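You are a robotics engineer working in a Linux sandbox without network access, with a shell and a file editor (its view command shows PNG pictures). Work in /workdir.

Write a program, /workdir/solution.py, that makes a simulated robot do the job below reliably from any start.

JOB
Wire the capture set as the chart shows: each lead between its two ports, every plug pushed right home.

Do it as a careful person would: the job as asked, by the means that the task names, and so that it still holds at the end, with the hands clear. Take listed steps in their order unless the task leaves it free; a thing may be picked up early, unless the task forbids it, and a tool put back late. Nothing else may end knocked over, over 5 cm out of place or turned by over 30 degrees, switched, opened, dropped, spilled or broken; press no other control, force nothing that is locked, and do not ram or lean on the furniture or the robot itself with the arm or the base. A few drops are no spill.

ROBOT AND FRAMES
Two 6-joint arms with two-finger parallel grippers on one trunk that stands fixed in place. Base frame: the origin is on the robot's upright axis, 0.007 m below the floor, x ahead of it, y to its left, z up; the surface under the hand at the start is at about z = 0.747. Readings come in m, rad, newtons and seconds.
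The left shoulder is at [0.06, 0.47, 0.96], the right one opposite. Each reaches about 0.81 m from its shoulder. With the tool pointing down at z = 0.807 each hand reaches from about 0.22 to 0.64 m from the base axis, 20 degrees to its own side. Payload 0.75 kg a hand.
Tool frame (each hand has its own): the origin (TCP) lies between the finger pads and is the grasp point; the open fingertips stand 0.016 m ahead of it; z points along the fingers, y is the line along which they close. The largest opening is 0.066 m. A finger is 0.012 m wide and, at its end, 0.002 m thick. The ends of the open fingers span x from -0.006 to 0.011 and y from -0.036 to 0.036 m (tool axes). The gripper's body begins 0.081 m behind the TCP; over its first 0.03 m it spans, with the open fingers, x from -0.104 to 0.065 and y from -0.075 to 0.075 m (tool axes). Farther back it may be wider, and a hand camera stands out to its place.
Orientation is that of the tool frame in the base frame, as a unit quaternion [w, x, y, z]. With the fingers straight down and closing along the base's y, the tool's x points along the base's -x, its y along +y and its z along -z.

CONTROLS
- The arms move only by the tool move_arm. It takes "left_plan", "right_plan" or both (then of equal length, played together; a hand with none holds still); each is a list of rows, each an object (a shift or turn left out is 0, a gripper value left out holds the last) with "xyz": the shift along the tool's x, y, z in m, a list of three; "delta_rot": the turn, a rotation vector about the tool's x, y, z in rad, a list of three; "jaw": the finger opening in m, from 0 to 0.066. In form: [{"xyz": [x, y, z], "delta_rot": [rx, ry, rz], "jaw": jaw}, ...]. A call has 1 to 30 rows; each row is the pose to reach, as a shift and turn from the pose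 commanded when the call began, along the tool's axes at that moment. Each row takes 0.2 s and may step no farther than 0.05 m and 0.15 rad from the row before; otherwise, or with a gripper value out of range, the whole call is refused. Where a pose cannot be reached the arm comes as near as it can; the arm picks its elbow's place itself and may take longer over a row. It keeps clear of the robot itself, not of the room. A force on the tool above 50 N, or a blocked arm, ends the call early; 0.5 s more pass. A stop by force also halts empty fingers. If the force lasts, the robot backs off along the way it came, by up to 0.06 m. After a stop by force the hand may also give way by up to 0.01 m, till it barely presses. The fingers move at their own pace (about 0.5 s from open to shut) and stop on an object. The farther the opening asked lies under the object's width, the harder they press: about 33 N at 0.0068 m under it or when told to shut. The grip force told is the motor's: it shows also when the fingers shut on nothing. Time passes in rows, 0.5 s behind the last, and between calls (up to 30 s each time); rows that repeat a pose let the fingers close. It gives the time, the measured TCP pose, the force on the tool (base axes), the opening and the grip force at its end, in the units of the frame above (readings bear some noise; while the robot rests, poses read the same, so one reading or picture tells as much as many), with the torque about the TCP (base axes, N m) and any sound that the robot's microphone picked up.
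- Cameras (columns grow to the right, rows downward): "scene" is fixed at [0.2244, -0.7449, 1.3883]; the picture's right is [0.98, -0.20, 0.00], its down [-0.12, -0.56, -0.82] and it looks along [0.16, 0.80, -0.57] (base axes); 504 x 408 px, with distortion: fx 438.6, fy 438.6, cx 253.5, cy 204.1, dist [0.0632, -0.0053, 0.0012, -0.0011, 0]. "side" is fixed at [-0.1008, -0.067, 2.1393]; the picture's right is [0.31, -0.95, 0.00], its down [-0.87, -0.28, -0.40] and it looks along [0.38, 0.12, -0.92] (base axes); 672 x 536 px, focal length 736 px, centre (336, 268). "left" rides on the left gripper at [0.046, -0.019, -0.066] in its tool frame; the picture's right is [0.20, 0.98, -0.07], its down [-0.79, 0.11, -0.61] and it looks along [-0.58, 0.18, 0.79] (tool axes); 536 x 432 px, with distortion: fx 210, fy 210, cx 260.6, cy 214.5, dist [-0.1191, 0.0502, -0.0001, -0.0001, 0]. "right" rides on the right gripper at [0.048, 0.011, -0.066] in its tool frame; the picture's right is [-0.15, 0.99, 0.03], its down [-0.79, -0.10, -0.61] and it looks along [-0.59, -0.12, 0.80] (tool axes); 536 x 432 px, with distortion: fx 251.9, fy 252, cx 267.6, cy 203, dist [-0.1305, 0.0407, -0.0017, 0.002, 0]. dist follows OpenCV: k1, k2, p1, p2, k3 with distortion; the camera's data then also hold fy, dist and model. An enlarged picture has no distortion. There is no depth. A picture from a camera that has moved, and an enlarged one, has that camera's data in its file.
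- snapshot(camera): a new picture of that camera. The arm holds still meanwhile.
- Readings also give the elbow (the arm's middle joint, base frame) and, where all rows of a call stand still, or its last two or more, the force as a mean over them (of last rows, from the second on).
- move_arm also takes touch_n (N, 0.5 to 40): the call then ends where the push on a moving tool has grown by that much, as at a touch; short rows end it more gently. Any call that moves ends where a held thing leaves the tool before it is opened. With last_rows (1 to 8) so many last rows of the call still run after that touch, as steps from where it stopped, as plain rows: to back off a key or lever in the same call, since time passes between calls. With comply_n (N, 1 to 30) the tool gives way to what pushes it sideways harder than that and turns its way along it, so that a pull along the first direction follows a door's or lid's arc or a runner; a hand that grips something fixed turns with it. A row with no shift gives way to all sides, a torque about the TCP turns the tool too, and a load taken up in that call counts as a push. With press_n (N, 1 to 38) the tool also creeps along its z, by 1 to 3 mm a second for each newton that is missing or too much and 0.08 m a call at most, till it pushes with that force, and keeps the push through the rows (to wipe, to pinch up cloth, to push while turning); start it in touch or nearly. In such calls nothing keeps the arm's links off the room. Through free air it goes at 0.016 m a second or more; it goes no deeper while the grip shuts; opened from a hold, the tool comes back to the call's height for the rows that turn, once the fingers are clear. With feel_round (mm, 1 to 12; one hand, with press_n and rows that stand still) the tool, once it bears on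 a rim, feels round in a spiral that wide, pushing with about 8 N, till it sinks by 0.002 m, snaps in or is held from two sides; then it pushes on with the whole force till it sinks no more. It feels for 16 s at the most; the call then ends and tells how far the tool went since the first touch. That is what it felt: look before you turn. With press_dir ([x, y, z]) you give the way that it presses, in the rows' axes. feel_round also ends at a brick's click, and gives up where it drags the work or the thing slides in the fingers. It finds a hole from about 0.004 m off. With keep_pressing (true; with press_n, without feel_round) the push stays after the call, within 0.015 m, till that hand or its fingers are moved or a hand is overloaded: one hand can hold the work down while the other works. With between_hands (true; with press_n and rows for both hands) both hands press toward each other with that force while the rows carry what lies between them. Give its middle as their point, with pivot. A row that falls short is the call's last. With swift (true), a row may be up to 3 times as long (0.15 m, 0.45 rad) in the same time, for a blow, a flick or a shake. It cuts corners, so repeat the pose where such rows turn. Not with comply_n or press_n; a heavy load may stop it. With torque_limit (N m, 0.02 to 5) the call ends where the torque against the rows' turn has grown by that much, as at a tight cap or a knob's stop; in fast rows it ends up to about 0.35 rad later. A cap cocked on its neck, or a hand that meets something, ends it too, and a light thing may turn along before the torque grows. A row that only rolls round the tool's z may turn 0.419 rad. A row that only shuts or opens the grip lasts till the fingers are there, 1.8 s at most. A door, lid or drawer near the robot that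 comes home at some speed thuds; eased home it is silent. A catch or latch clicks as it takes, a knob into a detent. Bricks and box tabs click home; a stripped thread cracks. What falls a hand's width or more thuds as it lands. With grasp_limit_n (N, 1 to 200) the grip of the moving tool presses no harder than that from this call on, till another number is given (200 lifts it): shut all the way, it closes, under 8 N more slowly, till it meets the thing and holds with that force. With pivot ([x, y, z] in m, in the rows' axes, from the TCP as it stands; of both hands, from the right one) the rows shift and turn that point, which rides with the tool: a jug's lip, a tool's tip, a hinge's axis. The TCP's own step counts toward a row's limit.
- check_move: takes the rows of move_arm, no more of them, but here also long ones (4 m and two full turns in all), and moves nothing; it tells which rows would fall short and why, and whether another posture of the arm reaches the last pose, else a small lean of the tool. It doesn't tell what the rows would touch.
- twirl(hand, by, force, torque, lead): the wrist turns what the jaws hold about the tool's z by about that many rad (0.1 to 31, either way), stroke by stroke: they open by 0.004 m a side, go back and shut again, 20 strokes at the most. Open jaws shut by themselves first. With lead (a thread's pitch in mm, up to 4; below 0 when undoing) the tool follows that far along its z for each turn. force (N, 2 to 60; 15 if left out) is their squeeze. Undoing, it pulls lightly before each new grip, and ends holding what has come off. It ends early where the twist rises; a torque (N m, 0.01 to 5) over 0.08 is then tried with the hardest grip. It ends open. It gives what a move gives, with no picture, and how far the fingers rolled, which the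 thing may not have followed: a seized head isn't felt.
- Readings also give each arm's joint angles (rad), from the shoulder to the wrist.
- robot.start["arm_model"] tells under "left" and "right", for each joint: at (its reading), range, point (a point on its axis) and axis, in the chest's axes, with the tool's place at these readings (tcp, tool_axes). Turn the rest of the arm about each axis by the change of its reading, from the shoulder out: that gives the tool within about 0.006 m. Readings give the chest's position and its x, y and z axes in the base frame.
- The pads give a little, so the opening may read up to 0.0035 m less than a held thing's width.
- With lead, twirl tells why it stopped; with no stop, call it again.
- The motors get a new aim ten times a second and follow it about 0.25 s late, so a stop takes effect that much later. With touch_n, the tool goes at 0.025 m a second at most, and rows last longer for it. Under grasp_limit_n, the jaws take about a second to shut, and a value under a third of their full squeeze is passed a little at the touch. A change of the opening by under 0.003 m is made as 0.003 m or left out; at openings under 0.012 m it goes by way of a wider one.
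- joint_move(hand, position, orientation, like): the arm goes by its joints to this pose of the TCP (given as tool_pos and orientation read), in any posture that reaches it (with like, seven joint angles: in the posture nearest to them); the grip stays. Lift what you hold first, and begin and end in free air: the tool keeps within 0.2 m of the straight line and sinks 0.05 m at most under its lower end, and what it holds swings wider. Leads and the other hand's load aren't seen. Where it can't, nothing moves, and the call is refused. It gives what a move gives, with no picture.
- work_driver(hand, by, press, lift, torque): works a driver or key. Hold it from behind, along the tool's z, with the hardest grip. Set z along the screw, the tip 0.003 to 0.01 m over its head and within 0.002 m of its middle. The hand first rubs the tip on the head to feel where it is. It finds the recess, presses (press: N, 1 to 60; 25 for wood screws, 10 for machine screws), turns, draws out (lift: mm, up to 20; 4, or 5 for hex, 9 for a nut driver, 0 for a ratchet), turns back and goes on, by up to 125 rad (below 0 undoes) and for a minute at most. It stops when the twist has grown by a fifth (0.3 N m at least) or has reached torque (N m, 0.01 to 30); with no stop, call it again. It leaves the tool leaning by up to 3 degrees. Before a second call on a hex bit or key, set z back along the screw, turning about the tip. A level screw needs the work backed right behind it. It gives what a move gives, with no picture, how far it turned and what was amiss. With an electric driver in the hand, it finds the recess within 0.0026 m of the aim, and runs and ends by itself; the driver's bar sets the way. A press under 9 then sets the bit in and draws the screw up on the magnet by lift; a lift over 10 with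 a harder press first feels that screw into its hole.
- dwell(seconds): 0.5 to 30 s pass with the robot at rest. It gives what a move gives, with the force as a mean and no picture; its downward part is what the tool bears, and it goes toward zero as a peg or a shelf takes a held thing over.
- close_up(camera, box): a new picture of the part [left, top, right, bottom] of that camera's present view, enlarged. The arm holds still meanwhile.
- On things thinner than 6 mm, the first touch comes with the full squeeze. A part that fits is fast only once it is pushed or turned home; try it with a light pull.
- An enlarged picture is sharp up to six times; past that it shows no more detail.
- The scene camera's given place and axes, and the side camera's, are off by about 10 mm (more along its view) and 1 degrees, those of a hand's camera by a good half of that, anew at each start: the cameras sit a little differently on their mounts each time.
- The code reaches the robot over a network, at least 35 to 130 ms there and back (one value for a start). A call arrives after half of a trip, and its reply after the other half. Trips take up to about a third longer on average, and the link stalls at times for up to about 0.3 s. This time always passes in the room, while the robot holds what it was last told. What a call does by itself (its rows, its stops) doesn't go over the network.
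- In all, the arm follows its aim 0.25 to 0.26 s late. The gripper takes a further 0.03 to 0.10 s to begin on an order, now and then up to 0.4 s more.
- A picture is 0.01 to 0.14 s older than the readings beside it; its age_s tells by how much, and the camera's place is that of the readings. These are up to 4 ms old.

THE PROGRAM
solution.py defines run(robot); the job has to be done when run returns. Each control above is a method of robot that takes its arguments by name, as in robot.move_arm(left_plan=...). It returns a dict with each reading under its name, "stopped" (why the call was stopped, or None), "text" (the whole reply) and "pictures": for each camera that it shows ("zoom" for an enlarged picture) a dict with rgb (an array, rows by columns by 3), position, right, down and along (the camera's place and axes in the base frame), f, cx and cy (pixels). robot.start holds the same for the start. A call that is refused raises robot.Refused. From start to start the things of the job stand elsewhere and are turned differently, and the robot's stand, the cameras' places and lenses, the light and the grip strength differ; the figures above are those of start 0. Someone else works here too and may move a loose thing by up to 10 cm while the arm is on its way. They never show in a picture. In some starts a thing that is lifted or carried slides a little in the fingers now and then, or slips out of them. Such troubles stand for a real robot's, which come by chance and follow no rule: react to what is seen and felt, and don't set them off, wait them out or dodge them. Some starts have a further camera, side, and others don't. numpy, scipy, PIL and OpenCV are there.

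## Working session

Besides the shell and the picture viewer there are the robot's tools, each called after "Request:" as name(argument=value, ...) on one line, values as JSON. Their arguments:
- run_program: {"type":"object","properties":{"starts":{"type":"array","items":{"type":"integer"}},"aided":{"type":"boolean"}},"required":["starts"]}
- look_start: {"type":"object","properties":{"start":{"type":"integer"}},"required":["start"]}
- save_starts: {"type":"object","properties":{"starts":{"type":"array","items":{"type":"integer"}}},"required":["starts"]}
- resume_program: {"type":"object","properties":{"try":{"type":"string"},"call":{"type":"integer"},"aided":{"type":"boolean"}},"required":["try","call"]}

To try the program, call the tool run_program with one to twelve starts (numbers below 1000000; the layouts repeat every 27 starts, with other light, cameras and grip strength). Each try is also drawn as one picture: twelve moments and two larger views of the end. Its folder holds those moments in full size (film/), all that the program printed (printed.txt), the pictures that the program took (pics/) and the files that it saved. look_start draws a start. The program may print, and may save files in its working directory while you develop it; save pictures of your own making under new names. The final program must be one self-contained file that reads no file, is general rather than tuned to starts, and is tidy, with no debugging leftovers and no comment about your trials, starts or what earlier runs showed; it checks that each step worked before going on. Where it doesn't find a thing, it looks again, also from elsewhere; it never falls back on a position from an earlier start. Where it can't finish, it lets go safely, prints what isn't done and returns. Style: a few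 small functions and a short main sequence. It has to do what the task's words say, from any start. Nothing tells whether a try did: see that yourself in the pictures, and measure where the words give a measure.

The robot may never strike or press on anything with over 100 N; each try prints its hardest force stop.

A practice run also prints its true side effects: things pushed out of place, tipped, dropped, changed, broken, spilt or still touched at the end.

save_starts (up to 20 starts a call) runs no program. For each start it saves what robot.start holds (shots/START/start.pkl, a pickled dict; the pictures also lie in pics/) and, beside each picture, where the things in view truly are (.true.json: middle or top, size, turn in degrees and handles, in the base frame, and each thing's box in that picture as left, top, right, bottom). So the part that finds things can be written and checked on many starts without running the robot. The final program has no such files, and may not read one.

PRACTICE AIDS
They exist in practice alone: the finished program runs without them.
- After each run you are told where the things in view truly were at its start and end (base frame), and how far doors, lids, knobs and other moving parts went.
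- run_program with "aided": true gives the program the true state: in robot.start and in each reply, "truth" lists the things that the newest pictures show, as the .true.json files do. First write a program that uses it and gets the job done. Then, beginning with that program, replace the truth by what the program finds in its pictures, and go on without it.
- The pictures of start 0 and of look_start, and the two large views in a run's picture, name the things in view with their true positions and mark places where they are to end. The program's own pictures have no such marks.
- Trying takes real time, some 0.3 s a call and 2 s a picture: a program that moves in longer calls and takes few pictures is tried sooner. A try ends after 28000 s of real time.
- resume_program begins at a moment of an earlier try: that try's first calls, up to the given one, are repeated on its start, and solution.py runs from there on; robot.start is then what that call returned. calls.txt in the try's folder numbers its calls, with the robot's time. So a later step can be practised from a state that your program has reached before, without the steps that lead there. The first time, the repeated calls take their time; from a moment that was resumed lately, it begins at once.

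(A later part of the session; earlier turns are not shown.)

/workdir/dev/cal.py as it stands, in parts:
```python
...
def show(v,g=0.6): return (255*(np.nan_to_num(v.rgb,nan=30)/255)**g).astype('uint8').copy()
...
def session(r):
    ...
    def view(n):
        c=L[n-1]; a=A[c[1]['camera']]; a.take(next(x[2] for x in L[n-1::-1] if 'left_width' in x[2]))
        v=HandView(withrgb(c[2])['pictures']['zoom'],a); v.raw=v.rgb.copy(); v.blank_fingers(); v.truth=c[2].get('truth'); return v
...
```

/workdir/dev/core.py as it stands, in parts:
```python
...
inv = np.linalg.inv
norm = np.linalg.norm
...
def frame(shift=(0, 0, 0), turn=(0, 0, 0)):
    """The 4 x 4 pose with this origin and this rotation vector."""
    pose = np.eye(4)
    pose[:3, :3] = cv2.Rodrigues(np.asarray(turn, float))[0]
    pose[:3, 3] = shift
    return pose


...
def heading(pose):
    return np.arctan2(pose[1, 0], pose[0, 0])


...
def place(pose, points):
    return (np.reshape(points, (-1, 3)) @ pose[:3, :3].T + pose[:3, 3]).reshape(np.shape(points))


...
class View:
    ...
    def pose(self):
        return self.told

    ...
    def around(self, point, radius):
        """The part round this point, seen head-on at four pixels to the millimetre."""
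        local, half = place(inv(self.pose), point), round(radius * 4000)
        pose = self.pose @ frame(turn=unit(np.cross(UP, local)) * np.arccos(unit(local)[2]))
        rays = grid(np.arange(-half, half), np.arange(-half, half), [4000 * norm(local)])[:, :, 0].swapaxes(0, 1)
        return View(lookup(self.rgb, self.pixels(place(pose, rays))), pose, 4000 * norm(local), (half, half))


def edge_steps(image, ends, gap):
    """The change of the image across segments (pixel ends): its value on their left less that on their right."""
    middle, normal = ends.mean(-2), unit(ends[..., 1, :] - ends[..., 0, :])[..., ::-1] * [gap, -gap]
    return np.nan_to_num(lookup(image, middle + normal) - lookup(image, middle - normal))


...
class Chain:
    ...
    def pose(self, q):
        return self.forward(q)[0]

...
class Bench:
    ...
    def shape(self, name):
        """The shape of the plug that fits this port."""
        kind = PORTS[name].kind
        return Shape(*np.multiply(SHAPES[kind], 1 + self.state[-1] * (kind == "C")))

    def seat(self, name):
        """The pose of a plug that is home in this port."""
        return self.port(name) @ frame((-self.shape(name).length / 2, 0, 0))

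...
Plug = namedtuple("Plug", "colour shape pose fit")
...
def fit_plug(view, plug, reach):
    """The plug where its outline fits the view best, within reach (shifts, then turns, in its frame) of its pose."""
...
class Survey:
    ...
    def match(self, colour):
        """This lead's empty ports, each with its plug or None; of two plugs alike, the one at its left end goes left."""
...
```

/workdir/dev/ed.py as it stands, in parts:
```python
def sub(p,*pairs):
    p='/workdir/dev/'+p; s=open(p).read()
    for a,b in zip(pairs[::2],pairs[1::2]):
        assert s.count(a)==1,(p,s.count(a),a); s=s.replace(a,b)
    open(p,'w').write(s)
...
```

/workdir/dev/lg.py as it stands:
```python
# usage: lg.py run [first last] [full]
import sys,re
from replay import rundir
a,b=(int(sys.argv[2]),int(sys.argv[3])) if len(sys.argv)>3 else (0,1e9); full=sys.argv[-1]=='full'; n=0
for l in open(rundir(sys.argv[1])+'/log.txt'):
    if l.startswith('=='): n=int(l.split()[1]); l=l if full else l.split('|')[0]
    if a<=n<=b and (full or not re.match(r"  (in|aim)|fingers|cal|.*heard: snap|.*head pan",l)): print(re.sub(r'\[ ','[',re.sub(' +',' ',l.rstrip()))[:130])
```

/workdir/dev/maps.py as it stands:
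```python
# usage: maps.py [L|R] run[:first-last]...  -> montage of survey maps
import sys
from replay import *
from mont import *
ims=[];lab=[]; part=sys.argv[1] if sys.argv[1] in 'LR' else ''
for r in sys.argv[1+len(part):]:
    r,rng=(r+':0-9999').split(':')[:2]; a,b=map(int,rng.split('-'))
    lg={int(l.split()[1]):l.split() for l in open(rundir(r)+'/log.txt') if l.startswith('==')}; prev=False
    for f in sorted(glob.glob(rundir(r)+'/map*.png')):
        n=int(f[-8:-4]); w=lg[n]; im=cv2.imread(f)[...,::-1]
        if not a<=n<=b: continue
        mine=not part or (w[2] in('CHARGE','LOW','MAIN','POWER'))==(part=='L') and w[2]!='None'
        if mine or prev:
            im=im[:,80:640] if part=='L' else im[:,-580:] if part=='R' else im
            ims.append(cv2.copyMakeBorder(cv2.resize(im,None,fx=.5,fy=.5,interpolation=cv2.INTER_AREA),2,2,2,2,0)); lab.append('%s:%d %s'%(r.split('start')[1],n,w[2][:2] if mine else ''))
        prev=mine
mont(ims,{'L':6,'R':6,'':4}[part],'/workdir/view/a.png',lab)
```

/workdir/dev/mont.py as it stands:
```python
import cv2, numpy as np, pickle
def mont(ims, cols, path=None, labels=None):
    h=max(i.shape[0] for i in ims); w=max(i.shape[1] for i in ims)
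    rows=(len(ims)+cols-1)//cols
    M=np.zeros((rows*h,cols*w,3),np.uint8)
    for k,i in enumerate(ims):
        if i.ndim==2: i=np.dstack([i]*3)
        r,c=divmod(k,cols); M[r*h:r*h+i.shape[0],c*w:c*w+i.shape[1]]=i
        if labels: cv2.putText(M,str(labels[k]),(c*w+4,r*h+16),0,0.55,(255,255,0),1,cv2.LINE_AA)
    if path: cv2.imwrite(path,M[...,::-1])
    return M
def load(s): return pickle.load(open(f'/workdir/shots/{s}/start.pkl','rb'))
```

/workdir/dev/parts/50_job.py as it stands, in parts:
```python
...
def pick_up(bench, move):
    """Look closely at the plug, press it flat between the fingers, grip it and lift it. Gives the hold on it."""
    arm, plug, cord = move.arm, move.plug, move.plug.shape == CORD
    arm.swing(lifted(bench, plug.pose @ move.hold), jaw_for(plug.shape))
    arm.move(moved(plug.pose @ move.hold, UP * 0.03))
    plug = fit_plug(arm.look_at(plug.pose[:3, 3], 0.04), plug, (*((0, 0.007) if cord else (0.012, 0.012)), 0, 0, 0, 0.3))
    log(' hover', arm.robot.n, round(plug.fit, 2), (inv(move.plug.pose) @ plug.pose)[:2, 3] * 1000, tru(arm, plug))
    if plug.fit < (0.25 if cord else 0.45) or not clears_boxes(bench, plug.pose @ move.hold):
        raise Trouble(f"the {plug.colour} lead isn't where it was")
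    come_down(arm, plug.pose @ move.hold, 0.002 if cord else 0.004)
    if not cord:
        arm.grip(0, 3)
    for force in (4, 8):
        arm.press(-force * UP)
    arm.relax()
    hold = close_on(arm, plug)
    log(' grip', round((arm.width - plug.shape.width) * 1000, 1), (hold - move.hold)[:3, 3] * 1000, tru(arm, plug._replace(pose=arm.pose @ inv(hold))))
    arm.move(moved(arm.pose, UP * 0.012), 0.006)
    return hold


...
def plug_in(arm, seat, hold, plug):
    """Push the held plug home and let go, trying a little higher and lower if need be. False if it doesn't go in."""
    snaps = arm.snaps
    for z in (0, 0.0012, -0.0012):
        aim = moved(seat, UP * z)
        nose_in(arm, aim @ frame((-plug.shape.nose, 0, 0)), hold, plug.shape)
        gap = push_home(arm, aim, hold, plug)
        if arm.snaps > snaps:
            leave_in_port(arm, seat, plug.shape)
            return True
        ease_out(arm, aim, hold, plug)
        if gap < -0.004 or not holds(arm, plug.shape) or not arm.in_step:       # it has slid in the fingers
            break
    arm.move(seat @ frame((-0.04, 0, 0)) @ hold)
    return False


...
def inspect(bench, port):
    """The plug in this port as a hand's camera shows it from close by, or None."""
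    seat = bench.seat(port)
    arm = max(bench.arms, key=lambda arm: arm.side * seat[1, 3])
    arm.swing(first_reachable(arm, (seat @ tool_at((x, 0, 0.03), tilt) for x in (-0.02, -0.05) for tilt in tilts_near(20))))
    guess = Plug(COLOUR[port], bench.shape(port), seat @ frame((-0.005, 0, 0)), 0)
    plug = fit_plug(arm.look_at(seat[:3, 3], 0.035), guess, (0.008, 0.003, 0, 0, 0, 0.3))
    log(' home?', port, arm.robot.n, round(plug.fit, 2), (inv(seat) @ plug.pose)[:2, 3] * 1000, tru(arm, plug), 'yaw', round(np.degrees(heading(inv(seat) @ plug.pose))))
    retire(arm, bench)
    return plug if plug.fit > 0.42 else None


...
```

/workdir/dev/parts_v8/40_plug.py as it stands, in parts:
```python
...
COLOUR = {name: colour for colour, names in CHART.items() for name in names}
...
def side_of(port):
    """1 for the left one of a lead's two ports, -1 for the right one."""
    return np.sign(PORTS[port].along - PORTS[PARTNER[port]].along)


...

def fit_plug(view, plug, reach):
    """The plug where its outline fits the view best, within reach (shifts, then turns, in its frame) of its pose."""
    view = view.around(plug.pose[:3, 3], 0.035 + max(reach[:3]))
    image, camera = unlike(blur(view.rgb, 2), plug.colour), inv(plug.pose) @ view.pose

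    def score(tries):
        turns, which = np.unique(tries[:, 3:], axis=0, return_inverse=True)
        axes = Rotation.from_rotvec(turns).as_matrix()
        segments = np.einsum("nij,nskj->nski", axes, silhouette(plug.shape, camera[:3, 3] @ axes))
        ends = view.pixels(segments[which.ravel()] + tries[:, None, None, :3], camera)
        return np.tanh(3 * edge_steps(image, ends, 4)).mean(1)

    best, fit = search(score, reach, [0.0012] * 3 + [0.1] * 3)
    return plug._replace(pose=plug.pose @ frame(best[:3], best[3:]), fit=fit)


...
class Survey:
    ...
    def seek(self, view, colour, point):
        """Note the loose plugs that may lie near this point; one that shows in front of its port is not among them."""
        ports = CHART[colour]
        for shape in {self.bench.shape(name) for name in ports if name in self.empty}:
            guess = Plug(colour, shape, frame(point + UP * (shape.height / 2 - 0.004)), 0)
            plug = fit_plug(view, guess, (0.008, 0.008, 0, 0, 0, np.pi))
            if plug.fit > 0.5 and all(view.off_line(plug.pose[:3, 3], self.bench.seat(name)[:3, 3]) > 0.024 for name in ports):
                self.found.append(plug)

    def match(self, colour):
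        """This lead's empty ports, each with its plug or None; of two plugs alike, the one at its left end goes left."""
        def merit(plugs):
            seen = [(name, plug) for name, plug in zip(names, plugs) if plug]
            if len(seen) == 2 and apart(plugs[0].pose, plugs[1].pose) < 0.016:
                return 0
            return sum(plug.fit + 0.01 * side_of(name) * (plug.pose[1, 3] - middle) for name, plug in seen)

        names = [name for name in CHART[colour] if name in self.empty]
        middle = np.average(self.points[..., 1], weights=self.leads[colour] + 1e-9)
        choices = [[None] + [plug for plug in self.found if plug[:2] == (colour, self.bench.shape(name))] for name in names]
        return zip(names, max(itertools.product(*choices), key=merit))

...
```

```bash
cd /workdir/dev; rm -rf parts_v8; cp -r parts parts_v8; python3 sm.py 029
```

```text
# 029_start109
CH+9 TR+12 
  166 LOW L 20 [380 181] -77 -12@5.6t1 lay
LO+9 PO+12 
  277 MAIN L 15 [365 348] 46 DRAW[49 -100] lay
MA+12 LI+12 DA+12 
  405 SYNC R 15 [431 -111] 26 DRAW[24 -119] lay
  426 SYNC R 20 [475 -210] 38 -12@-6.8t-1 +12@-0.9
  470 None ! straighten TRACK
# 029_start139
  99 CHARGE L 10 [364 316] -8 DRAW[-30 6] lay
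CH+9 TR+15 PO+15 
  230 LOW L 20 [402 115] -82 -12@4.9t-1 lay
LO+12 MA+15 LI+12 DA+12 SY+9 
  446 None ! straighten CHARGE
# 029_start169
CH+9 TR+15 PO+15 LO+9 
  252 MAIN L 15 [361 263] 60 DRAW[69 -104] lay
MA+12 LI+12 DA+12 
  382 SYNC R 15 [386 -229] 10 DRAW[-35 -115] lay
SY+9 
  432 None
# 029_start206
  101 TRACK L 20 [459 139] 0 -12@-9.8t0 +9@-1.1
  148 CHARGE L 15 [276 266] 12 DRAW[-1 -119] lay
  168 CHARGE L 15 [272 152] 41 DRAW[63 -99] lay
  188 CHARGE L 15 [337 79] 62 DRAW[-55 7] lay
CH+6 PO+6 
  278 LOW L 15 [342 255] -63 DRAW[59 115] lay
  298 LOW L 15 [395 269] -49 DRAW[-24 108] lay
  318 LOW L 15 [375 268] -44 DRAW[-4 99] lay
LO+6 
  373 MAIN L -15 [436 341] 129 STAGE[-30 -100] lay
  398 MAIN L 20 [435 267] 78 TROUBLE the black lead isn't where it was 401
  408 MAIN L 20 [435 268] 78 TROUBLE the black lead isn't where it was 411
  418 MAIN L 15 [429 236] 80 DRAW[-8 -44] TROUBLE the black lead isn't where it was 421
MA+15 LI+9 DA+9 SY+6 
  568 None
# 029_start238
TR+12 CH+9 LO+12 PO+12 MA+12 LI+12 DA+15 
  350 SYNC L 15 [309 23] 12 DRAW[7 122] lay
  371 SYNC L 20 [354 89] -39 STAGE[88 -113] lay
SY+9 
  424 None
# 029_start269
CH+9 
  133 TRACK L 20 [509 138 ] -37 [162] ['stopped in row 3 (left hand): the force on the tool passed its -21@-6.2t8 lay
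TR+15 LO+9 PO+15 
  288 MAIN L 20 [378 331] 65 +12@-0.1 home0.54/-8.9
  325 LINK R 15 [353 -152] 27 STAGE[112 157] lay
  348 LINK L 35 [470 8] 14 -12@-15.4t3 -12@-15.1t1 -21@-5.9t2 lay
  417 LINK L 35 [470 3] 6 -12@-15.3t1 -12@-15.3t2 +24@-2.1
DA+12 SY+12 
  553 None home0.53/-8.9
# 029_start272
CH+6 TR+12 LO+9 
  203 POWER L 15 [370 279 ] 4 DRAW[-13 -122] lay
PO+12 MA+9 LI+12 DA+9 SY+6 
  397 None
# 029_start302
CH+9 
  137 TRACK L 10 [406 157] 23 DRAW[0 -129] lay
  158 TRACK L 20 [440 53] 34 -12@-7.8t2 +24@1.9
LO+12 PO+15 MA+15 LI+15 DA+15 SY+12 
  426 None
# 029_start330
CH+12 TR+12 LO+12 
  206 POWER L 15 [367 384] -40 DRAW[-63 -105] lay
PO+12 MA+15 LI+15 DA+12 SY+9 
  404 None
# 029_start362
TR+9 CH+9 PO+12 LO+15 
  260 MAIN L 20 [392 293] 59 lay
  283 MAIN L 15 [403 246] 45 DRAW[-43 -7] lay
MA+15 LI+12 DA+18 
  413 SYNC R 15 [383 -161] -8 DRAW[-56 -28] lay
  433 SYNC R 15 [372 -171] 0 DRAW[-4 51 ] lay
SY+9 
  484 None ! straighten CHARGE
```

```bash
cd /workdir/dev; python3 maps.py L 029_start206:100-440; cp ../view/a.png ../view/b.png; python3 lg.py 029_start206 373 440 | cut -c1-100; cat > an25.py <<'E'
from cal import *
import re,glob
from mont import mont
ims=[];names=[];xs=[]
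for d in sorted(glob.glob('/workdir/runs/02[3679]_*')):
    run=d.split('/')[-1]; B,view,L,lg=session(run)
    for l in lg:
        m=re.match(r' home\? (MAIN|POWER) (\d+) (\S+)',l)
        if m and float(m[3])>.38:
            port,n=m[1],int(m[2]); v=view(n)
            prof=[fit_plug(v,Plug('black',B.shape(port),B.seat(port)@frame((x,0,0)),0),(0,0.003,0,0,0,0)).fit for x in np.arange(-0.012,0.0031,0.0015)]
            xs.append((max(prof[6:])-max(prof[:5]),run,n,port,prof))
for mg,run,n,port,prof in sorted(xs)[:6]:
    print(run,n,port,'%.2f'%mg,np.round(np.array(prof)*100).astype(int)); B,view,L,lg=session(run); ims.append(show(view(n).around(B.seat(port)[:3,3],0.035))); names.append(run[9:])
print(len(xs),np.percentile([x[0]*100 for x in xs],[10,25,50]))
mont(ims,6,'/workdir/view/a.png',names)
E
python3 an25.py
```

```text
== 373 MAIN left -15 [436. 341.8] 129 STAGE[-30.6 -100.6] c0.00
 hover 376 0.63 [-8.4 3.9] T[13.7 1.9 14.9] a4 t-34
 grip -3.7 [-0.2 0. 0.4] T[16.8 -1.7 10.9] a11 t-35
 lay down [405.4 241.2]
== 398 MAIN left 20 [435. 267.2] 78 c0.00
 hover 401 0.41 [7.2 -0.2] T[-4.3 3.9 8.9] a-12 t-32
 TROUBLE the black lead isn't where it was 401
MAIN needs another try: the black lead isn't where it was.
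== 408 MAIN left 20 [435.6 268.3] 78 c0.00
 hover 411 0.41 [0.5 -0.2] T[1.3 3.8 8.9] a-13 t-32
 TROUBLE the black lead isn't where it was 411
MAIN needs another try: the black lead isn't where it was.
== 418 MAIN left 15 [429.1 236.7] 80 DRAW[-8.2 -44.1] c0.00
 hover 421 0.1 [0. 7.5] T[39. 2.1 10.4] a-2 t-25
 TROUBLE the black lead isn't where it was 421
MAIN needs another try: the black lead isn't where it was.
== 430 MAIN left 20 [428.7 270.6] 57 c0.00
 hover 433 0.75 [1.5 3. ] T[-0.1 -0.7 6.9] a32 t-24
 grip -0.8 [0.8 0. 4.3] T[-0.7 3. 3.9] a16 t-13
 held T[-2.4 3.3 4.1] a16 t-13
 end (15,) True [3.1 0.2 -0.6] F[-22 5 -2] T[-3.5 4.1 3. ] a6 t-5
 home? MAIN 463 0.55 [1.3 -0.3] T[-1.7 4.8 1.5] a2 t-1 yaw 0
027_start48 437 POWER 0.05 [47 50 52 52 49 45 47 52 57 57 55]
029_start109 272 POWER 0.06 [48 50 53 57 56 50 52 58 62 63 63]
029_start269 320 MAIN 0.07 [31 34 39 27 25 31 32 38 45 46 44]
027_start48 272 POWER 0.08 [44 47 51 53 51 46 49 55 59 60 58]
026_start42 440 MAIN 0.08 [35 40 46 45 42 42 42 47 53 54 51]
029_start169 446 MAIN 0.08 [40 42 48 47 42 45 44 48 55 56 54]
124 [ 9.7 13.2 16.6]
```

View /workdir/view/b.png

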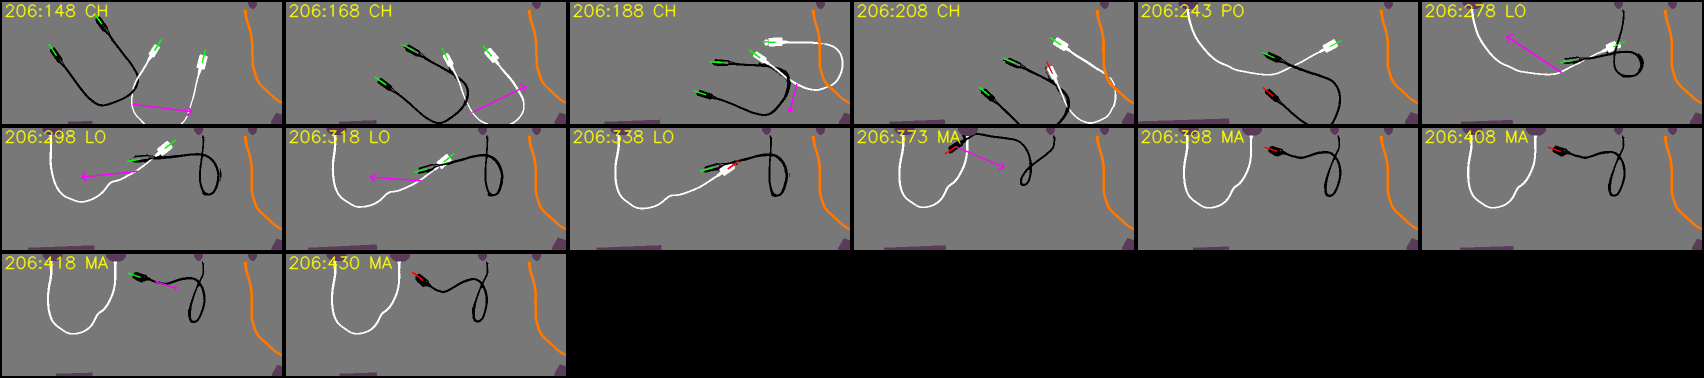

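View /workdir/view/a.png

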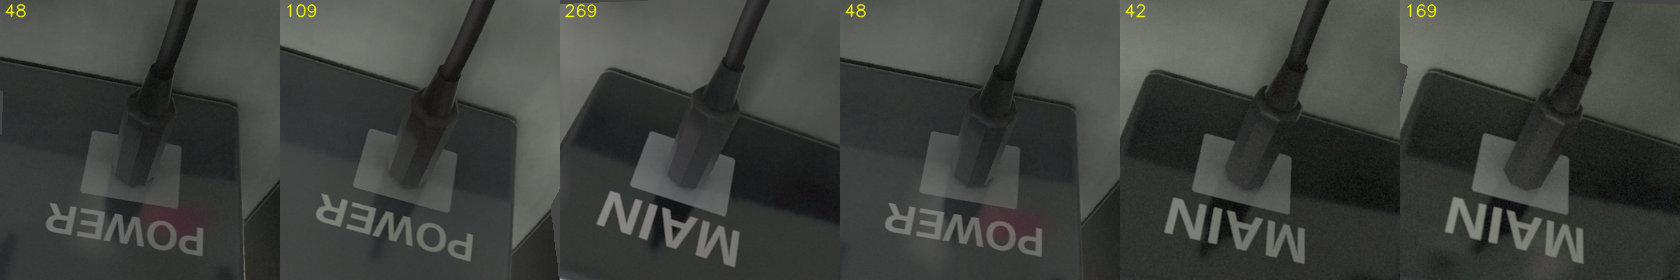

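```bash
cd /workdir/dev; python3 - <<'E'
from ed import *
sub('parts/40_plug.py','''            return sum(plug.fit + 0.01 * side_of(name) * (plug.pose[1, 3] - middle) for name, plug in seen)
''','''            return sum(plug.fit + 0.01 * side_of(name) * (plug.pose[:3, 3] - middle) @ (plug.pose[:3, 1] + (0, 1, 0))
                       for name, plug in seen)
''','''np.average(self.points[..., 1], weights=self.leads[colour] + 1e-9)''','''np.average(self.points.reshape(-1, 3), 0, self.leads[colour].ravel() + 1e-9)''',
'def fit_plug(view, plug, reach):','def fit_plug(view, plug, reach, inverted=-1.0):',
'''        return np.tanh(3 * edge_steps(image, ends, 4)).mean(1)
''','''        steps = np.tanh(3 * edge_steps(image, ends, 4))
        return np.maximum(steps, -inverted * steps).mean(1)
''')
sub('parts/50_job.py','if plug.fit < (0.25 if cord else 0.45) or','if plug.fit < (0.25 if cord else 0.3) or','(0, 0.0012, -0.0012)','(0, 0.0016, -0.0016)')
E
python3 build.py; cat > an26.py <<'E'
from cal import *
import re,glob,sys,collections
full=collections.defaultdict(list); empty=collections.defaultdict(list); K=(-1,0,0.5,1)
for d in sorted(glob.glob('/workdir/runs/02[3679]_*')):
    run=d.split('/')[-1]; B,view,L,lg=session(run)
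    first=int(next(l for l in lg if l.startswith('==')).split()[1])
    def fit(v,port,k):
        g=Plug(COLOUR[port],B.shape(port),B.seat(port)@frame((-0.005,0,0)),0)
        p=fit_plug(v,g,(0.008,0.003,0,0,0,0.3),k); r=inv(B.seat(port))@p.pose
        return p.fit*100,r[0,3]*1000,np.degrees(heading(r))
    for n in range(8,first-4):
        if L[n-1][0]=='close_up' and L[n-1][1]['camera']=='left':
            v=view(n)
            for port in ('MAIN','POWER','LOW','CHARGE'):
                if norm(place(inv(B.port(port)),v.arm.pose[:3,3])-(-0.035,0,0.014))<0.012:
                    for k in K: empty[COLOUR[port],k].append(fit(v,port,k))
    for l in lg:
        m=re.match(r' home\? (MAIN|POWER|LOW|CHARGE) (\d+) (\S+)',l)
        if m and float(m[3])>.38:
            v=view(int(m[2]))
            for k in K: full[COLOUR[m[1]],k].append(fit(v,m[1],k))
for key in sorted(full):
    e,f=np.array(empty[key]),np.array(full[key])
    print(key,'empty',np.sort(e[:,0])[-3:],'full',np.sort(f[:,0])[:3],'x',np.percentile(f[:,1],[0,2,50,98,100]),'yaw',np.percentile(f[:,2],[0,2,98,100]))
E
time python3 an26.py
```

```text
('black', -1) empty [31.1 31.4 32.4] full [51.1 51.2 51.5] x [-8.9 -0.3  1.4  3.6  4. ] yaw [-2.1 -1.4  2.9  6.4]
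('black', 0) empty [37.5 38.  38.6] full [61.3 61.4 62.1] x [-0.5  0.1  1.5  2.7  3.9] yaw [-2.1 -1.4  2.1  2.9]
('black', 0.5) empty [43.1 43.2 43.3] full [63.9 66.3 66.5] x [-0.5  0.   1.6  3.   4. ] yaw [-2.1 -1.4  2.1  3.6]
('black', 1) empty [49.1 49.3 49.8] full [67.2 68.6 69.3] x [-0.5 -0.   1.5  3.1  4. ] yaw [-2.1 -1.4  2.1  2.1]
('white', -1) empty [27.1 27.1 27.1] full [78.4 90.5 91.4] x [-2.9 -2.4 -0.5  0.9  1.3] yaw [-5.7 -2.1  5.7 13.6]
('white', 0) empty [31.5 31.8 32.4] full [84.7 91.4 91.9] x [-2.9 -2.4 -0.6  0.8  1.3] yaw [-5.7 -1.8  5.7 13.6]
('white', 0.5) empty [41.5 42.  42.4] full [87.4 91.9 92. ] x [-2.9 -2.4 -0.6  0.8  1.3] yaw [-5.7 -1.8  5.7 13.6]
('white', 1) empty [60.4 60.7 61.1] full [91.1 92.  92.3] x [-2.9 -2.7 -0.6  0.8  1.3] yaw [-5.7 -2.1  5.7 13.6]
real	0m42.052s
user	1m15.110s
sys	0m3.664s
```

```bash
cd /workdir/dev; python3 - <<'E'
from ed import *
sub('parts/40_plug.py','def fit_plug(view, plug, reach, inverted=-1.0):','def fit_plug(view, plug, reach, worst=-1):',
'''in its frame) of its pose."""
    view = view.around''','''in its frame) of its pose.

    A part of the outline counts from worst, where its contrast is the wrong way round, to 1.
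    """
    view = view.around''',
'''        steps = np.tanh(3 * edge_steps(image, ends, 4))
        return np.maximum(steps, -inverted * steps).mean(1)
''','''        return np.maximum(np.tanh(3 * edge_steps(image, ends, 4)), worst).mean(1)
''')
sub('parts/50_job.py','(0.008, 0.003, 0, 0, 0, 0.3))','(0.008, 0.003, 0, 0, 0, 0.3), worst=0)','plug.fit > 0.42','plug.fit > 0.5')
E
python3 build.py final; cd ..; wc solution.py; python3 - <<'E'
import ast,re,collections
s=open('/workdir/solution.py').read(); t=ast.parse(s)
words=collections.Counter(re.findall(r'[A-Za-z_]\w*',s))
defs=[n.name for n in ast.walk(t) if isinstance(n,(ast.FunctionDef,ast.ClassDef))]
names=[n.id for n in ast.walk(t) if isinstance(n,ast.Name) and isinstance(n.ctx,ast.Store)]+[n.attr for n in ast.walk(t) if isinstance(n,ast.Attribute) and isinstance(n.ctx,ast.Store)]
print('once:',[d for d in set(defs+names) if words[d]<2])
for f in ast.walk(t):
    if isinstance(f,ast.FunctionDef):
        loads={n.id for n in ast.walk(f) if isinstance(n,ast.Name) and isinstance(n.ctx,ast.Load)}
        st={n.id for n in ast.walk(f) if isinstance(n,ast.Name) and isinstance(n.ctx,ast.Store)}|{a.arg for a in f.args.args}
        if st-loads-{'_','self'}: print(f.name,st-loads-{'_','self'})
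print(max((f.end_lineno-f.lineno,f.name) for f in ast.walk(t) if isinstance(f,ast.FunctionDef)), max(map(len,s.split('\n'))))
E
grep -n 'log(\|truth\|open(\|pickle\|imwrite\|tru(' solution.py; grep -n 'print(' solution.py; sed -n '/^# -* the job/,$p' solution.py
```

```text
 1252  7421 60246 solution.py
once: ['run']
(25, 'find_row') 128
638:    red, green, blue = np.moveaxis(np.log(rgb + 8), -1, 0)
1206:        print(f"{move.port} needs another try: {trouble}.")
1248:        print(f"Stopped: {trouble}.")
1252:    print(f"Not plugged in: {', '.join(empty)}." if empty else "All leads are plugged in.")
# ---------------------------------------------------------------- the job

def inspect(bench, port):
    """The plug in this port as a hand's camera shows it from close by, or None."""
    seat = bench.seat(port)
    arm = max(bench.arms, key=lambda arm: arm.side * seat[1, 3])
    arm.swing(first_reachable(arm, (seat @ tool_at((x, 0, 0.03), tilt) for x in (-0.02, -0.05) for tilt in tilts_near(20))))
    guess = Plug(COLOUR[port], bench.shape(port), seat @ frame((-0.005, 0, 0)), 0)
    plug = fit_plug(arm.look_at(seat[:3, 3], 0.035), guess, (0.008, 0.003, 0, 0, 0, 0.3), worst=0)
    retire(arm, bench)
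    return plug if plug.fit > 0.5 else None


def hanging_plug(survey):
    """A move for a plug that doesn't show on the table because it hangs in its port, or None."""
    for port in survey.empty:
        if port not in survey.plugs and (plug := inspect(survey.bench, port)):
            for arm, hold in plugging_holds(survey.bench, plug, port):
                return Move(arm, plug, port, hold, None)
    return None


def take_turn(bench, home, tried):
    """Look, make one move, and note a plug that has snapped in and shows in its port."""
    survey = look_over(bench, [port for port in ORDER if port not in home])
    hanging = hanging_plug(survey)
    move = hanging or choose_move(survey, tried)
    if move is None:
        raise Trouble("no loose lead is in sight and in reach")
    try:
        snapped = push_again(survey, move) if hanging else carry_out(survey, move)
    except Trouble as trouble:
        print(f"{move.port} needs another try: {trouble}.")
        snapped = False
        let_go(move.arm, bench)
    retire(move.arm, bench)
    if snapped and (plug := inspect(bench, move.port)):
        home[move.port] = plug


def check_ports(bench, home, play):
    """Straighten the plugs that sit askew, and strike off those that no longer sit where they snapped in."""
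    for port, before in list(home.items()):
        plug = inspect(bench, port)
        if plug and abs(heading(inv(bench.seat(port)) @ plug.pose)) > 0.1:
            straighten(bench, port, plug)
            plug = inspect(bench, port)
        if plug is None or (inv(before.pose) @ plug.pose)[0, 3] < -play:
            del home[port]


def wire(bench, home):
    """Fill the ports one by one, and check them all after the sound of a plug coming out and at the end."""
    tried = {port: [] for port in ORDER}
    for _ in range(45):
        pops = [arm.pops for arm in bench.arms]
        take_turn(bench, home, tried)
        popped = pops != [arm.pops for arm in bench.arms]
        if popped or len(home) == len(ORDER):
            check_ports(bench, home, 0.0025 if popped else 0.004)
        if len(home) == len(ORDER):
            break


def run(robot):
    bench, home = Bench([Arm(robot, "left"), Arm(robot, "right")]), {}
    try:
        for arm in bench.arms[::-1]:
            retire(arm, bench)
        for arm in bench.arms:
            calibrate(arm, bench)
            retire(arm, bench)
        wire(bench, home)
    except (Trouble, robot.Refused) as trouble:
        print(f"Stopped: {trouble}.")
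        for arm in bench.arms:
            let_go(arm, bench)
    empty = [port for port in ORDER if port not in home]
    print(f"Not plugged in: {', '.join(empty)}." if empty else "All leads are plugged in.")
```

```bash
cd /workdir/dev; cp -r parts parts_v9; cp ../solution.py final_v9.py; md5sum ../solution.py
```

```text
e7bd54e3f9acb9ae6e8006540028e9d7  ../solution.py
```

Request:
run_program(starts=[27044,57077,89127,123312,189035,245790,324199,405365,513042,621099,756048,891375])

```text
start 27044: the program ran to its end; ended at 821 s after 423 calls; force stops 0; side effects: none; picture: runs/030_start27044/film.png
truly, at the start (base frame, m): black lead middle [0.322, 0.322, 0.742]; black plug middle [0.356, 0.428, 0.743], turned -49.0 degrees; black plug middle [0.428, 0.345, 0.743], turned -48.0 degrees; white lead middle [0.286, 0.211, 0.74]; white plug middle [0.384, 0.238, 0.743], turned -115.0 degrees; white plug middle [0.373, 0.14, 0.742], turned -97.0 degrees; orange lead middle [0.347, 0.013, 0.739]; orange plug middle [0.457, 0.142, 0.742], turned -91.0 degrees; orange plug middle [0.453, -0.078, 0.742], turned -91.0 degrees; blue lead middle [0.314, -0.189, 0.74]; blue plug middle [0.429, -0.179, 0.744], turned -117.0 degrees; blue plug middle [0.376, -0.287, 0.744], turned -116.0 degrees; tea tray leaflet middle [0.733, -0.086, 0.864], turned 100.0 degrees
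truly, at the end (base frame, m): black lead middle [0.386, 0.193, 0.753]; black plug middle [0.473, 0.253, 0.769], turned -83.0 degrees; black plug middle [0.486, 0.157, 0.769], turned -83.0 degrees; white lead middle [0.415, 0.325, 0.768]; white plug middle [0.453, 0.441, 0.769], turned -79.0 degrees; white plug middle [0.466, 0.323, 0.77], turned -82.0 degrees; orange lead middle [0.424, -0.12, 0.752]; orange plug middle [0.497, 0.053, 0.769], turned -82.0 degrees; orange plug middle [0.533, -0.258, 0.769], turned -83.0 degrees; blue lead middle [0.42, -0.088, 0.752]; blue plug middle [0.506, 0.002, 0.769], turned -82.0 degrees; blue plug middle [0.523, -0.142, 0.769], turned -82.0 degrees
All leads are plugged in.

start 57077: the program ran to its end; ended at 834 s after 419 calls; force stops 0; side effects: none; picture: runs/030_start57077/film.png
truly, at the start (base frame, m): black lead middle [0.28, 0.27, 0.749]; black plug middle [0.368, 0.336, 0.755], turned -84.0 degrees; black plug middle [0.381, 0.227, 0.755], turned -84.0 degrees; white lead middle [0.385, 0.139, 0.753]; white plug middle [0.461, 0.224, 0.754], turned -77.0 degrees; white plug middle [0.497, 0.069, 0.754], turned -99.0 degrees; orange lead middle [0.355, 0.105, 0.751]; orange plug middle [0.507, 0.134, 0.754], turned -124.0 degrees; orange plug middle [0.382, -0.047, 0.754], turned -124.0 degrees; blue lead middle [0.29, -0.249, 0.751]; blue plug middle [0.352, -0.151, 0.756], turned -63.0 degrees; blue plug middle [0.406, -0.259, 0.756], turned -63.0 degrees
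truly, at the end (base frame, m): black lead middle [0.443, 0.208, 0.764]; black plug middle [0.539, 0.255, 0.78], turned -92.0 degrees; black plug middle [0.536, 0.158, 0.781], turned -91.0 degrees; white lead middle [0.446, 0.385, 0.765]; white plug middle [0.543, 0.445, 0.78], turned -91.0 degrees; white plug middle [0.539, 0.326, 0.781], turned -92.0 degrees; orange lead middle [0.445, -0.098, 0.761]; orange plug middle [0.535, 0.054, 0.781], turned -90.0 degrees; orange plug middle [0.53, -0.259, 0.78], turned -91.0 degrees; blue lead middle [0.442, -0.088, 0.768]; blue plug middle [0.536, 0.002, 0.781], turned -89.0 degrees; blue plug middle [0.534, -0.143, 0.781], turned -90.0 degrees
All leads are plugged in.

start 89127: the program ran to its end; ended at 846 s after 434 calls; force stops 0; side effects: none; picture: runs/030_start89127/film.png
truly, at the start (base frame, m): black lead middle [0.34, 0.405, 0.749]; black plug middle [0.444, 0.443, 0.753], turned -99.0 degrees; black plug middle [0.426, 0.335, 0.753], turned -99.0 degrees; white lead middle [0.298, 0.177, 0.748]; white plug middle [0.396, 0.231, 0.751], turned -92.0 degrees; white plug middle [0.391, 0.112, 0.752], turned -94.0 degrees; orange lead middle [0.301, 0.094, 0.749]; orange plug middle [0.422, 0.194, 0.752], turned -93.0 degrees; orange plug middle [0.398, -0.024, 0.751], turned -96.0 degrees; blue lead middle [0.355, -0.248, 0.749]; blue plug middle [0.464, -0.209, 0.753], turned -101.0 degrees; blue plug middle [0.44, -0.327, 0.753], turned -101.0 degrees; wiring chart middle [0.737, 0.354, 0.915], turned -89.0 degrees
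truly, at the end (base frame, m): black lead middle [0.43, 0.186, 0.762]; black plug middle [0.523, 0.234, 0.779], turned -88.0 degrees; black plug middle [0.525, 0.137, 0.778], turned -89.0 degrees; white lead middle [0.426, 0.359, 0.761]; white plug middle [0.521, 0.423, 0.777], turned -85.0 degrees; white plug middle [0.521, 0.304, 0.778], turned -88.0 degrees; orange lead middle [0.44, -0.126, 0.765]; orange plug middle [0.526, 0.033, 0.778], turned -88.0 degrees; orange plug middle [0.535, -0.28, 0.777], turned -89.0 degrees; blue lead middle [0.436, -0.095, 0.761]; blue plug middle [0.53, -0.019, 0.778], turned -88.0 degrees; blue plug middle [0.533, -0.163, 0.779], turned -89.0 degrees
All leads are plugged in.

start 123312: the program ran to its end; ended at 884 s after 449 calls; force stops 0; side effects: none; picture: runs/030_start123312/film.png
truly, at the start (base frame, m): black lead middle [0.238, 0.259, 0.736]; black plug middle [0.345, 0.288, 0.74], turned -104.0 degrees; black plug middle [0.318, 0.182, 0.74], turned -104.0 degrees; white lead middle [0.318, 0.032, 0.736]; white plug middle [0.378, 0.122, 0.738], turned -70.0 degrees; white plug middle [0.436, 0.014, 0.739], turned -68.0 degrees; orange lead middle [0.256, -0.049, 0.737]; orange plug middle [0.373, 0.053, 0.739], turned -94.0 degrees; orange plug middle [0.356, -0.166, 0.738], turned -94.0 degrees; blue lead middle [0.309, -0.304, 0.737]; blue plug middle [0.415, -0.256, 0.74], turned -97.0 degrees; blue plug middle [0.401, -0.375, 0.74], turned -97.0 degrees; wiring chart middle [0.691, 0.304, 0.899], turned -92.0 degrees; tea tray leaflet middle [0.676, -0.17, 0.864], turned 86.0 degrees
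truly, at the end (base frame, m): black lead middle [0.377, 0.161, 0.75]; black plug middle [0.471, 0.197, 0.766], turned -92.0 degrees; black plug middle [0.467, 0.1, 0.766], turned -92.0 degrees; white lead middle [0.381, 0.333, 0.75]; white plug middle [0.48, 0.387, 0.765], turned -92.0 degrees; white plug middle [0.472, 0.268, 0.766], turned -93.0 degrees; orange lead middle [0.371, -0.155, 0.755]; orange plug middle [0.463, -0.003, 0.766], turned -92.0 degrees; orange plug middle [0.452, -0.317, 0.765], turned -92.0 degrees; blue lead middle [0.365, -0.126, 0.75]; blue plug middle [0.464, -0.056, 0.766], turned -92.0 degrees; blue plug middle [0.458, -0.2, 0.766], turned -92.0 degrees
All leads are plugged in.

start 189035: the program ran to its end; ended at 860 s after 443 calls; force stops 0; side effects: none; picture: runs/030_start189035/film.png
truly, at the start (base frame, m): black lead middle [0.286, 0.339, 0.752]; black plug middle [0.35, 0.43, 0.755], turned -65.0 degrees; black plug middle [0.396, 0.33, 0.755], turned -65.0 degrees; white lead middle [0.378, 0.046, 0.752]; white plug middle [0.466, 0.114, 0.754], turned -86.0 degrees; white plug middle [0.482, -0.005, 0.754], turned -84.0 degrees; orange lead middle [0.328, -0.031, 0.753]; orange plug middle [0.459, 0.051, 0.754], turned -104.0 degrees; orange plug middle [0.41, -0.158, 0.754], turned -99.0 degrees; blue lead middle [0.384, -0.139, 0.753]; blue plug middle [0.483, -0.078, 0.756], turned -89.0 degrees; blue plug middle [0.484, -0.198, 0.756], turned -89.0 degrees; tea tray leaflet middle [0.736, -0.161, 0.887], turned 92.0 degrees
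truly, at the end (base frame, m): black lead middle [0.405, 0.157, 0.766]; black plug middle [0.497, 0.21, 0.782], turned -87.0 degrees; black plug middle [0.502, 0.113, 0.781], turned -88.0 degrees; white lead middle [0.397, 0.336, 0.765]; white plug middle [0.49, 0.4, 0.78], turned -87.0 degrees; white plug middle [0.495, 0.28, 0.781], turned -88.0 degrees; orange lead middle [0.422, -0.147, 0.763]; orange plug middle [0.506, 0.009, 0.781], turned -86.0 degrees; orange plug middle [0.518, -0.305, 0.781], turned -88.0 degrees; blue lead middle [0.424, -0.142, 0.765]; blue plug middle [0.511, -0.043, 0.781], turned -85.0 degrees; blue plug middle [0.517, -0.188, 0.781], turned -85.0 degrees
All leads are plugged in.

start 245790: the program ran to its end; ended at 881 s after 433 calls; force stops 0; side effects: none; picture: runs/030_start245790/film.png
truly, at the start (base frame, m): black lead middle [0.268, 0.368, 0.743]; black plug middle [0.339, 0.453, 0.747], turned -70.0 degrees; black plug middle [0.377, 0.349, 0.747], turned -70.0 degrees; white lead middle [0.255, 0.247, 0.743]; white plug middle [0.367, 0.265, 0.745], turned -112.0 degrees; white plug middle [0.321, 0.154, 0.746], turned -112.0 degrees; orange lead middle [0.288, 0.008, 0.743]; orange plug middle [0.395, 0.121, 0.746], turned -89.0 degrees; orange plug middle [0.399, -0.099, 0.745], turned -89.0 degrees; blue lead middle [0.258, -0.27, 0.743]; blue plug middle [0.327, -0.177, 0.747], turned -67.0 degrees; blue plug middle [0.373, -0.287, 0.747], turned -67.0 degrees; wiring chart middle [0.664, 0.352, 0.911], turned -89.0 degrees; tea tray leaflet middle [0.683, -0.143, 0.877], turned 91.0 degrees
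truly, at the end (base frame, m): black lead middle [0.357, 0.18, 0.756]; black plug middle [0.451, 0.232, 0.772], turned -88.0 degrees; black plug middle [0.452, 0.135, 0.772], turned -89.0 degrees; white lead middle [0.352, 0.36, 0.756]; white plug middle [0.446, 0.422, 0.772], turned -89.0 degrees; white plug middle [0.448, 0.302, 0.772], turned -89.0 degrees; orange lead middle [0.369, -0.127, 0.757]; orange plug middle [0.455, 0.031, 0.773], turned -88.0 degrees; orange plug middle [0.464, -0.283, 0.772], turned -89.0 degrees; blue lead middle [0.365, -0.098, 0.755]; blue plug middle [0.46, -0.021, 0.773], turned -88.0 degrees; blue plug middle [0.463, -0.166, 0.772], turned -89.0 degrees
All leads are plugged in.

start 324199: the program ran to its end; ended at 937 s after 471 calls; force stops 0; side effects: none; picture: runs/030_start324199/film.png
truly, at the start (base frame, m): black lead middle [0.356, 0.466, 0.747]; black plug middle [0.466, 0.476, 0.751], turned -115.0 degrees; black plug middle [0.42, 0.376, 0.751], turned -115.0 degrees; white lead middle [0.363, 0.148, 0.747]; white plug middle [0.462, 0.201, 0.749], turned -91.0 degrees; white plug middle [0.458, 0.082, 0.75], turned -98.0 degrees; orange lead middle [0.346, 0.044, 0.748]; orange plug middle [0.477, 0.127, 0.75], turned -103.0 degrees; orange plug middle [0.429, -0.087, 0.749], turned -103.0 degrees; blue lead middle [0.337, -0.252, 0.747]; blue plug middle [0.417, -0.168, 0.751], turned -74.0 degrees; blue plug middle [0.449, -0.284, 0.751], turned -74.0 degrees
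truly, at the end (base frame, m): black lead middle [0.433, 0.221, 0.761]; black plug middle [0.522, 0.27, 0.778], turned -85.0 degrees; black plug middle [0.531, 0.174, 0.777], turned -86.0 degrees; white lead middle [0.439, 0.351, 0.77]; white plug middle [0.507, 0.458, 0.777], turned -80.0 degrees; white plug middle [0.516, 0.34, 0.777], turned -84.0 degrees; orange lead middle [0.462, -0.093, 0.764]; orange plug middle [0.539, 0.069, 0.777], turned -84.0 degrees; orange plug middle [0.566, -0.242, 0.777], turned -88.0 degrees; blue lead middle [0.457, -0.062, 0.76]; blue plug middle [0.547, 0.018, 0.777], turned -85.0 degrees; blue plug middle [0.559, -0.126, 0.777], turned -86.0 degrees
All leads are plugged in.

start 405365: the program ran to its end; ended at 946 s after 485 calls; force stops 0; side effects: none; picture: runs/030_start405365/film.png
truly, at the start (base frame, m): black lead middle [0.345, 0.414, 0.736]; black plug middle [0.452, 0.438, 0.739], turned -107.0 degrees; black plug middle [0.42, 0.333, 0.739], turned -107.0 degrees; white lead middle [0.276, 0.141, 0.735]; white plug middle [0.345, 0.23, 0.738], turned -70.0 degrees; white plug middle [0.387, 0.118, 0.738], turned -70.0 degrees; orange lead middle [0.37, -0.074, 0.736]; orange plug middle [0.472, 0.044, 0.738], turned -86.0 degrees; orange plug middle [0.485, -0.176, 0.738], turned -86.0 degrees; blue lead middle [0.295, -0.216, 0.736]; blue plug middle [0.41, -0.207, 0.74], turned -117.0 degrees; blue plug middle [0.357, -0.314, 0.74], turned -117.0 degrees; wiring chart middle [0.713, 0.348, 0.904], turned -89.0 degrees
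truly, at the end (base frame, m): black lead middle [0.407, 0.185, 0.749]; black plug middle [0.5, 0.229, 0.765], turned -89.0 degrees; black plug middle [0.502, 0.131, 0.765], turned -89.0 degrees; white lead middle [0.423, 0.315, 0.756]; white plug middle [0.498, 0.417, 0.763], turned -83.0 degrees; white plug middle [0.498, 0.298, 0.765], turned -87.0 degrees; orange lead middle [0.418, -0.134, 0.752]; orange plug middle [0.503, 0.026, 0.765], turned -85.0 degrees; orange plug middle [0.512, -0.285, 0.764], turned -94.0 degrees; blue lead middle [0.413, -0.099, 0.748]; blue plug middle [0.507, -0.025, 0.765], turned -88.0 degrees; blue plug middle [0.51, -0.169, 0.765], turned -90.0 degrees
All leads are plugged in.

start 513042: the program ran to its end; ended at 915 s after 462 calls; force stops 0; side effects: none; picture: runs/030_start513042/film.png
truly, at the start (base frame, m): black lead middle [0.27, 0.414, 0.748]; black plug middle [0.376, 0.446, 0.752], turned -103.0 degrees; black plug middle [0.351, 0.339, 0.752], turned -103.0 degrees; white lead middle [0.305, 0.129, 0.748]; white plug middle [0.409, 0.186, 0.75], turned -89.0 degrees; white plug middle [0.395, 0.068, 0.751], turned -92.0 degrees; orange lead middle [0.27, 0.046, 0.749]; orange plug middle [0.403, 0.129, 0.751], turned -103.0 degrees; orange plug middle [0.35, -0.084, 0.75], turned -104.0 degrees; blue lead middle [0.305, -0.273, 0.748]; blue plug middle [0.392, -0.197, 0.752], turned -80.0 degrees; blue plug middle [0.412, -0.315, 0.752], turned -80.0 degrees; wiring chart middle [0.664, 0.377, 0.916], turned -87.0 degrees
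truly, at the end (base frame, m): black lead middle [0.366, 0.206, 0.762]; black plug middle [0.455, 0.251, 0.778], turned -87.0 degrees; black plug middle [0.461, 0.154, 0.778], turned -87.0 degrees; white lead middle [0.371, 0.339, 0.767]; white plug middle [0.445, 0.44, 0.777], turned -85.0 degrees; white plug middle [0.451, 0.32, 0.777], turned -86.0 degrees; orange lead middle [0.385, -0.112, 0.764]; orange plug middle [0.466, 0.049, 0.777], turned -84.0 degrees; orange plug middle [0.485, -0.263, 0.777], turned -87.0 degrees; blue lead middle [0.38, -0.08, 0.76]; blue plug middle [0.472, -0.002, 0.777], turned -87.0 degrees; blue plug middle [0.479, -0.147, 0.777], turned -87.0 degrees
All leads are plugged in.

start 621099: the program ran to its end; ended at 1126 s after 546 calls; force stops 0; side effects: none; picture: runs/030_start621099/film.png
truly, at the start (base frame, m): black lead middle [0.245, 0.38, 0.743]; black plug middle [0.349, 0.416, 0.747], turned -101.0 degrees; black plug middle [0.328, 0.308, 0.747], turned -101.0 degrees; white lead middle [0.263, 0.125, 0.744]; white plug middle [0.333, 0.215, 0.745], turned -71.0 degrees; white plug middle [0.373, 0.1, 0.746], turned -70.0 degrees; orange lead middle [0.254, 0.09, 0.743]; orange plug middle [0.393, 0.156, 0.746], turned -112.0 degrees; orange plug middle [0.319, -0.051, 0.745], turned -112.0 degrees; blue lead middle [0.267, -0.162, 0.743]; blue plug middle [0.373, -0.116, 0.747], turned -98.0 degrees; blue plug middle [0.356, -0.235, 0.747], turned -98.0 degrees; tea tray leaflet middle [0.679, -0.18, 0.881], turned 91.0 degrees; wiring chart middle [0.664, 0.315, 0.91], turned -89.0 degrees
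truly, at the end (base frame, m): black lead middle [0.356, 0.141, 0.757]; black plug middle [0.45, 0.196, 0.773], turned -89.0 degrees; black plug middle [0.45, 0.099, 0.773], turned -89.0 degrees; white lead middle [0.384, 0.277, 0.765]; white plug middle [0.448, 0.386, 0.772], turned -85.0 degrees; white plug middle [0.448, 0.266, 0.773], turned -89.0 degrees; orange lead middle [0.365, -0.162, 0.757]; orange plug middle [0.452, -0.005, 0.772], turned -87.0 degrees; orange plug middle [0.46, -0.318, 0.77], turned -89.0 degrees; blue lead middle [0.361, -0.132, 0.755]; blue plug middle [0.456, -0.057, 0.772], turned -88.0 degrees; blue plug middle [0.458, -0.201, 0.773], turned -89.0 degrees
All leads are plugged in.

start 756048: the program ran to its end; ended at 1055 s after 511 calls; force stops 0; side effects: none; picture: runs/030_start756048/film.png
truly, at the start (base frame, m): black lead middle [0.298, 0.334, 0.742]; black plug middle [0.371, 0.416, 0.746], turned -72.0 degrees; black plug middle [0.406, 0.311, 0.746], turned -72.0 degrees; white lead middle [0.279, 0.139, 0.743]; white plug middle [0.377, 0.195, 0.744], turned -92.0 degrees; white plug middle [0.373, 0.075, 0.745], turned -92.0 degrees; orange lead middle [0.245, 0.009, 0.742]; orange plug middle [0.36, 0.114, 0.745], turned -93.0 degrees; orange plug middle [0.348, -0.106, 0.744], turned -93.0 degrees; blue lead middle [0.303, -0.279, 0.742]; blue plug middle [0.417, -0.263, 0.746], turned -113.0 degrees; blue plug middle [0.37, -0.373, 0.746], turned -113.0 degrees; tea tray leaflet middle [0.664, -0.205, 0.877], turned 89.0 degrees; wiring chart middle [0.663, 0.29, 0.898], turned -91.0 degrees
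truly, at the end (base frame, m): black lead middle [0.351, 0.135, 0.755]; black plug middle [0.446, 0.178, 0.772], turned -91.0 degrees; black plug middle [0.445, 0.081, 0.772], turned -90.0 degrees; white lead middle [0.36, 0.284, 0.754]; white plug middle [0.449, 0.368, 0.771], turned -91.0 degrees; white plug middle [0.446, 0.247, 0.771], turned -87.0 degrees; orange lead middle [0.35, -0.176, 0.754]; orange plug middle [0.442, -0.024, 0.771], turned -88.0 degrees; orange plug middle [0.441, -0.337, 0.771], turned -91.0 degrees; blue lead middle [0.349, -0.15, 0.755]; blue plug middle [0.446, -0.075, 0.772], turned -91.0 degrees; blue plug middle [0.444, -0.22, 0.772], turned -91.0 degrees
All leads are plugged in.

start 891375: the program ran to its end; ended at 952 s after 487 calls; force stops 0; side effects: none; picture: runs/030_start891375/film.png
truly, at the start (base frame, m): black lead middle [0.317, 0.361, 0.736]; black plug middle [0.441, 0.351, 0.739], turned -116.0 degrees; black plug middle [0.335, 0.248, 0.739], turned -142.0 degrees; white lead middle [0.327, 0.206, 0.735]; white plug middle [0.378, 0.316, 0.737], turned -52.0 degrees; white plug middle [0.442, 0.189, 0.738], turned -66.0 degrees; orange lead middle [0.361, -0.027, 0.735]; orange plug middle [0.456, 0.096, 0.738], turned -83.0 degrees; orange plug middle [0.481, -0.123, 0.737], turned -83.0 degrees; blue lead middle [0.427, -0.262, 0.735]; blue plug middle [0.522, -0.196, 0.739], turned -86.0 degrees; blue plug middle [0.529, -0.316, 0.739], turned -86.0 degrees; wiring chart middle [0.72, 0.395, 0.898], turned -86.0 degrees
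truly, at the end (base frame, m): black lead middle [0.423, 0.219, 0.749]; black plug middle [0.513, 0.265, 0.765], turned -86.0 degrees; black plug middle [0.52, 0.168, 0.765], turned -87.0 degrees; white lead middle [0.429, 0.35, 0.756]; white plug middle [0.499, 0.453, 0.764], turned -84.0 degrees; white plug middle [0.507, 0.334, 0.764], turned -85.0 degrees; orange lead middle [0.451, -0.101, 0.752]; orange plug middle [0.527, 0.064, 0.765], turned -85.0 degrees; orange plug middle [0.551, -0.249, 0.765], turned -86.0 degrees; blue lead middle [0.444, -0.069, 0.747]; blue plug middle [0.534, 0.012, 0.765], turned -85.0 degrees; blue plug middle [0.545, -0.132, 0.765], turned -85.0 degrees
All leads are plugged in.
```

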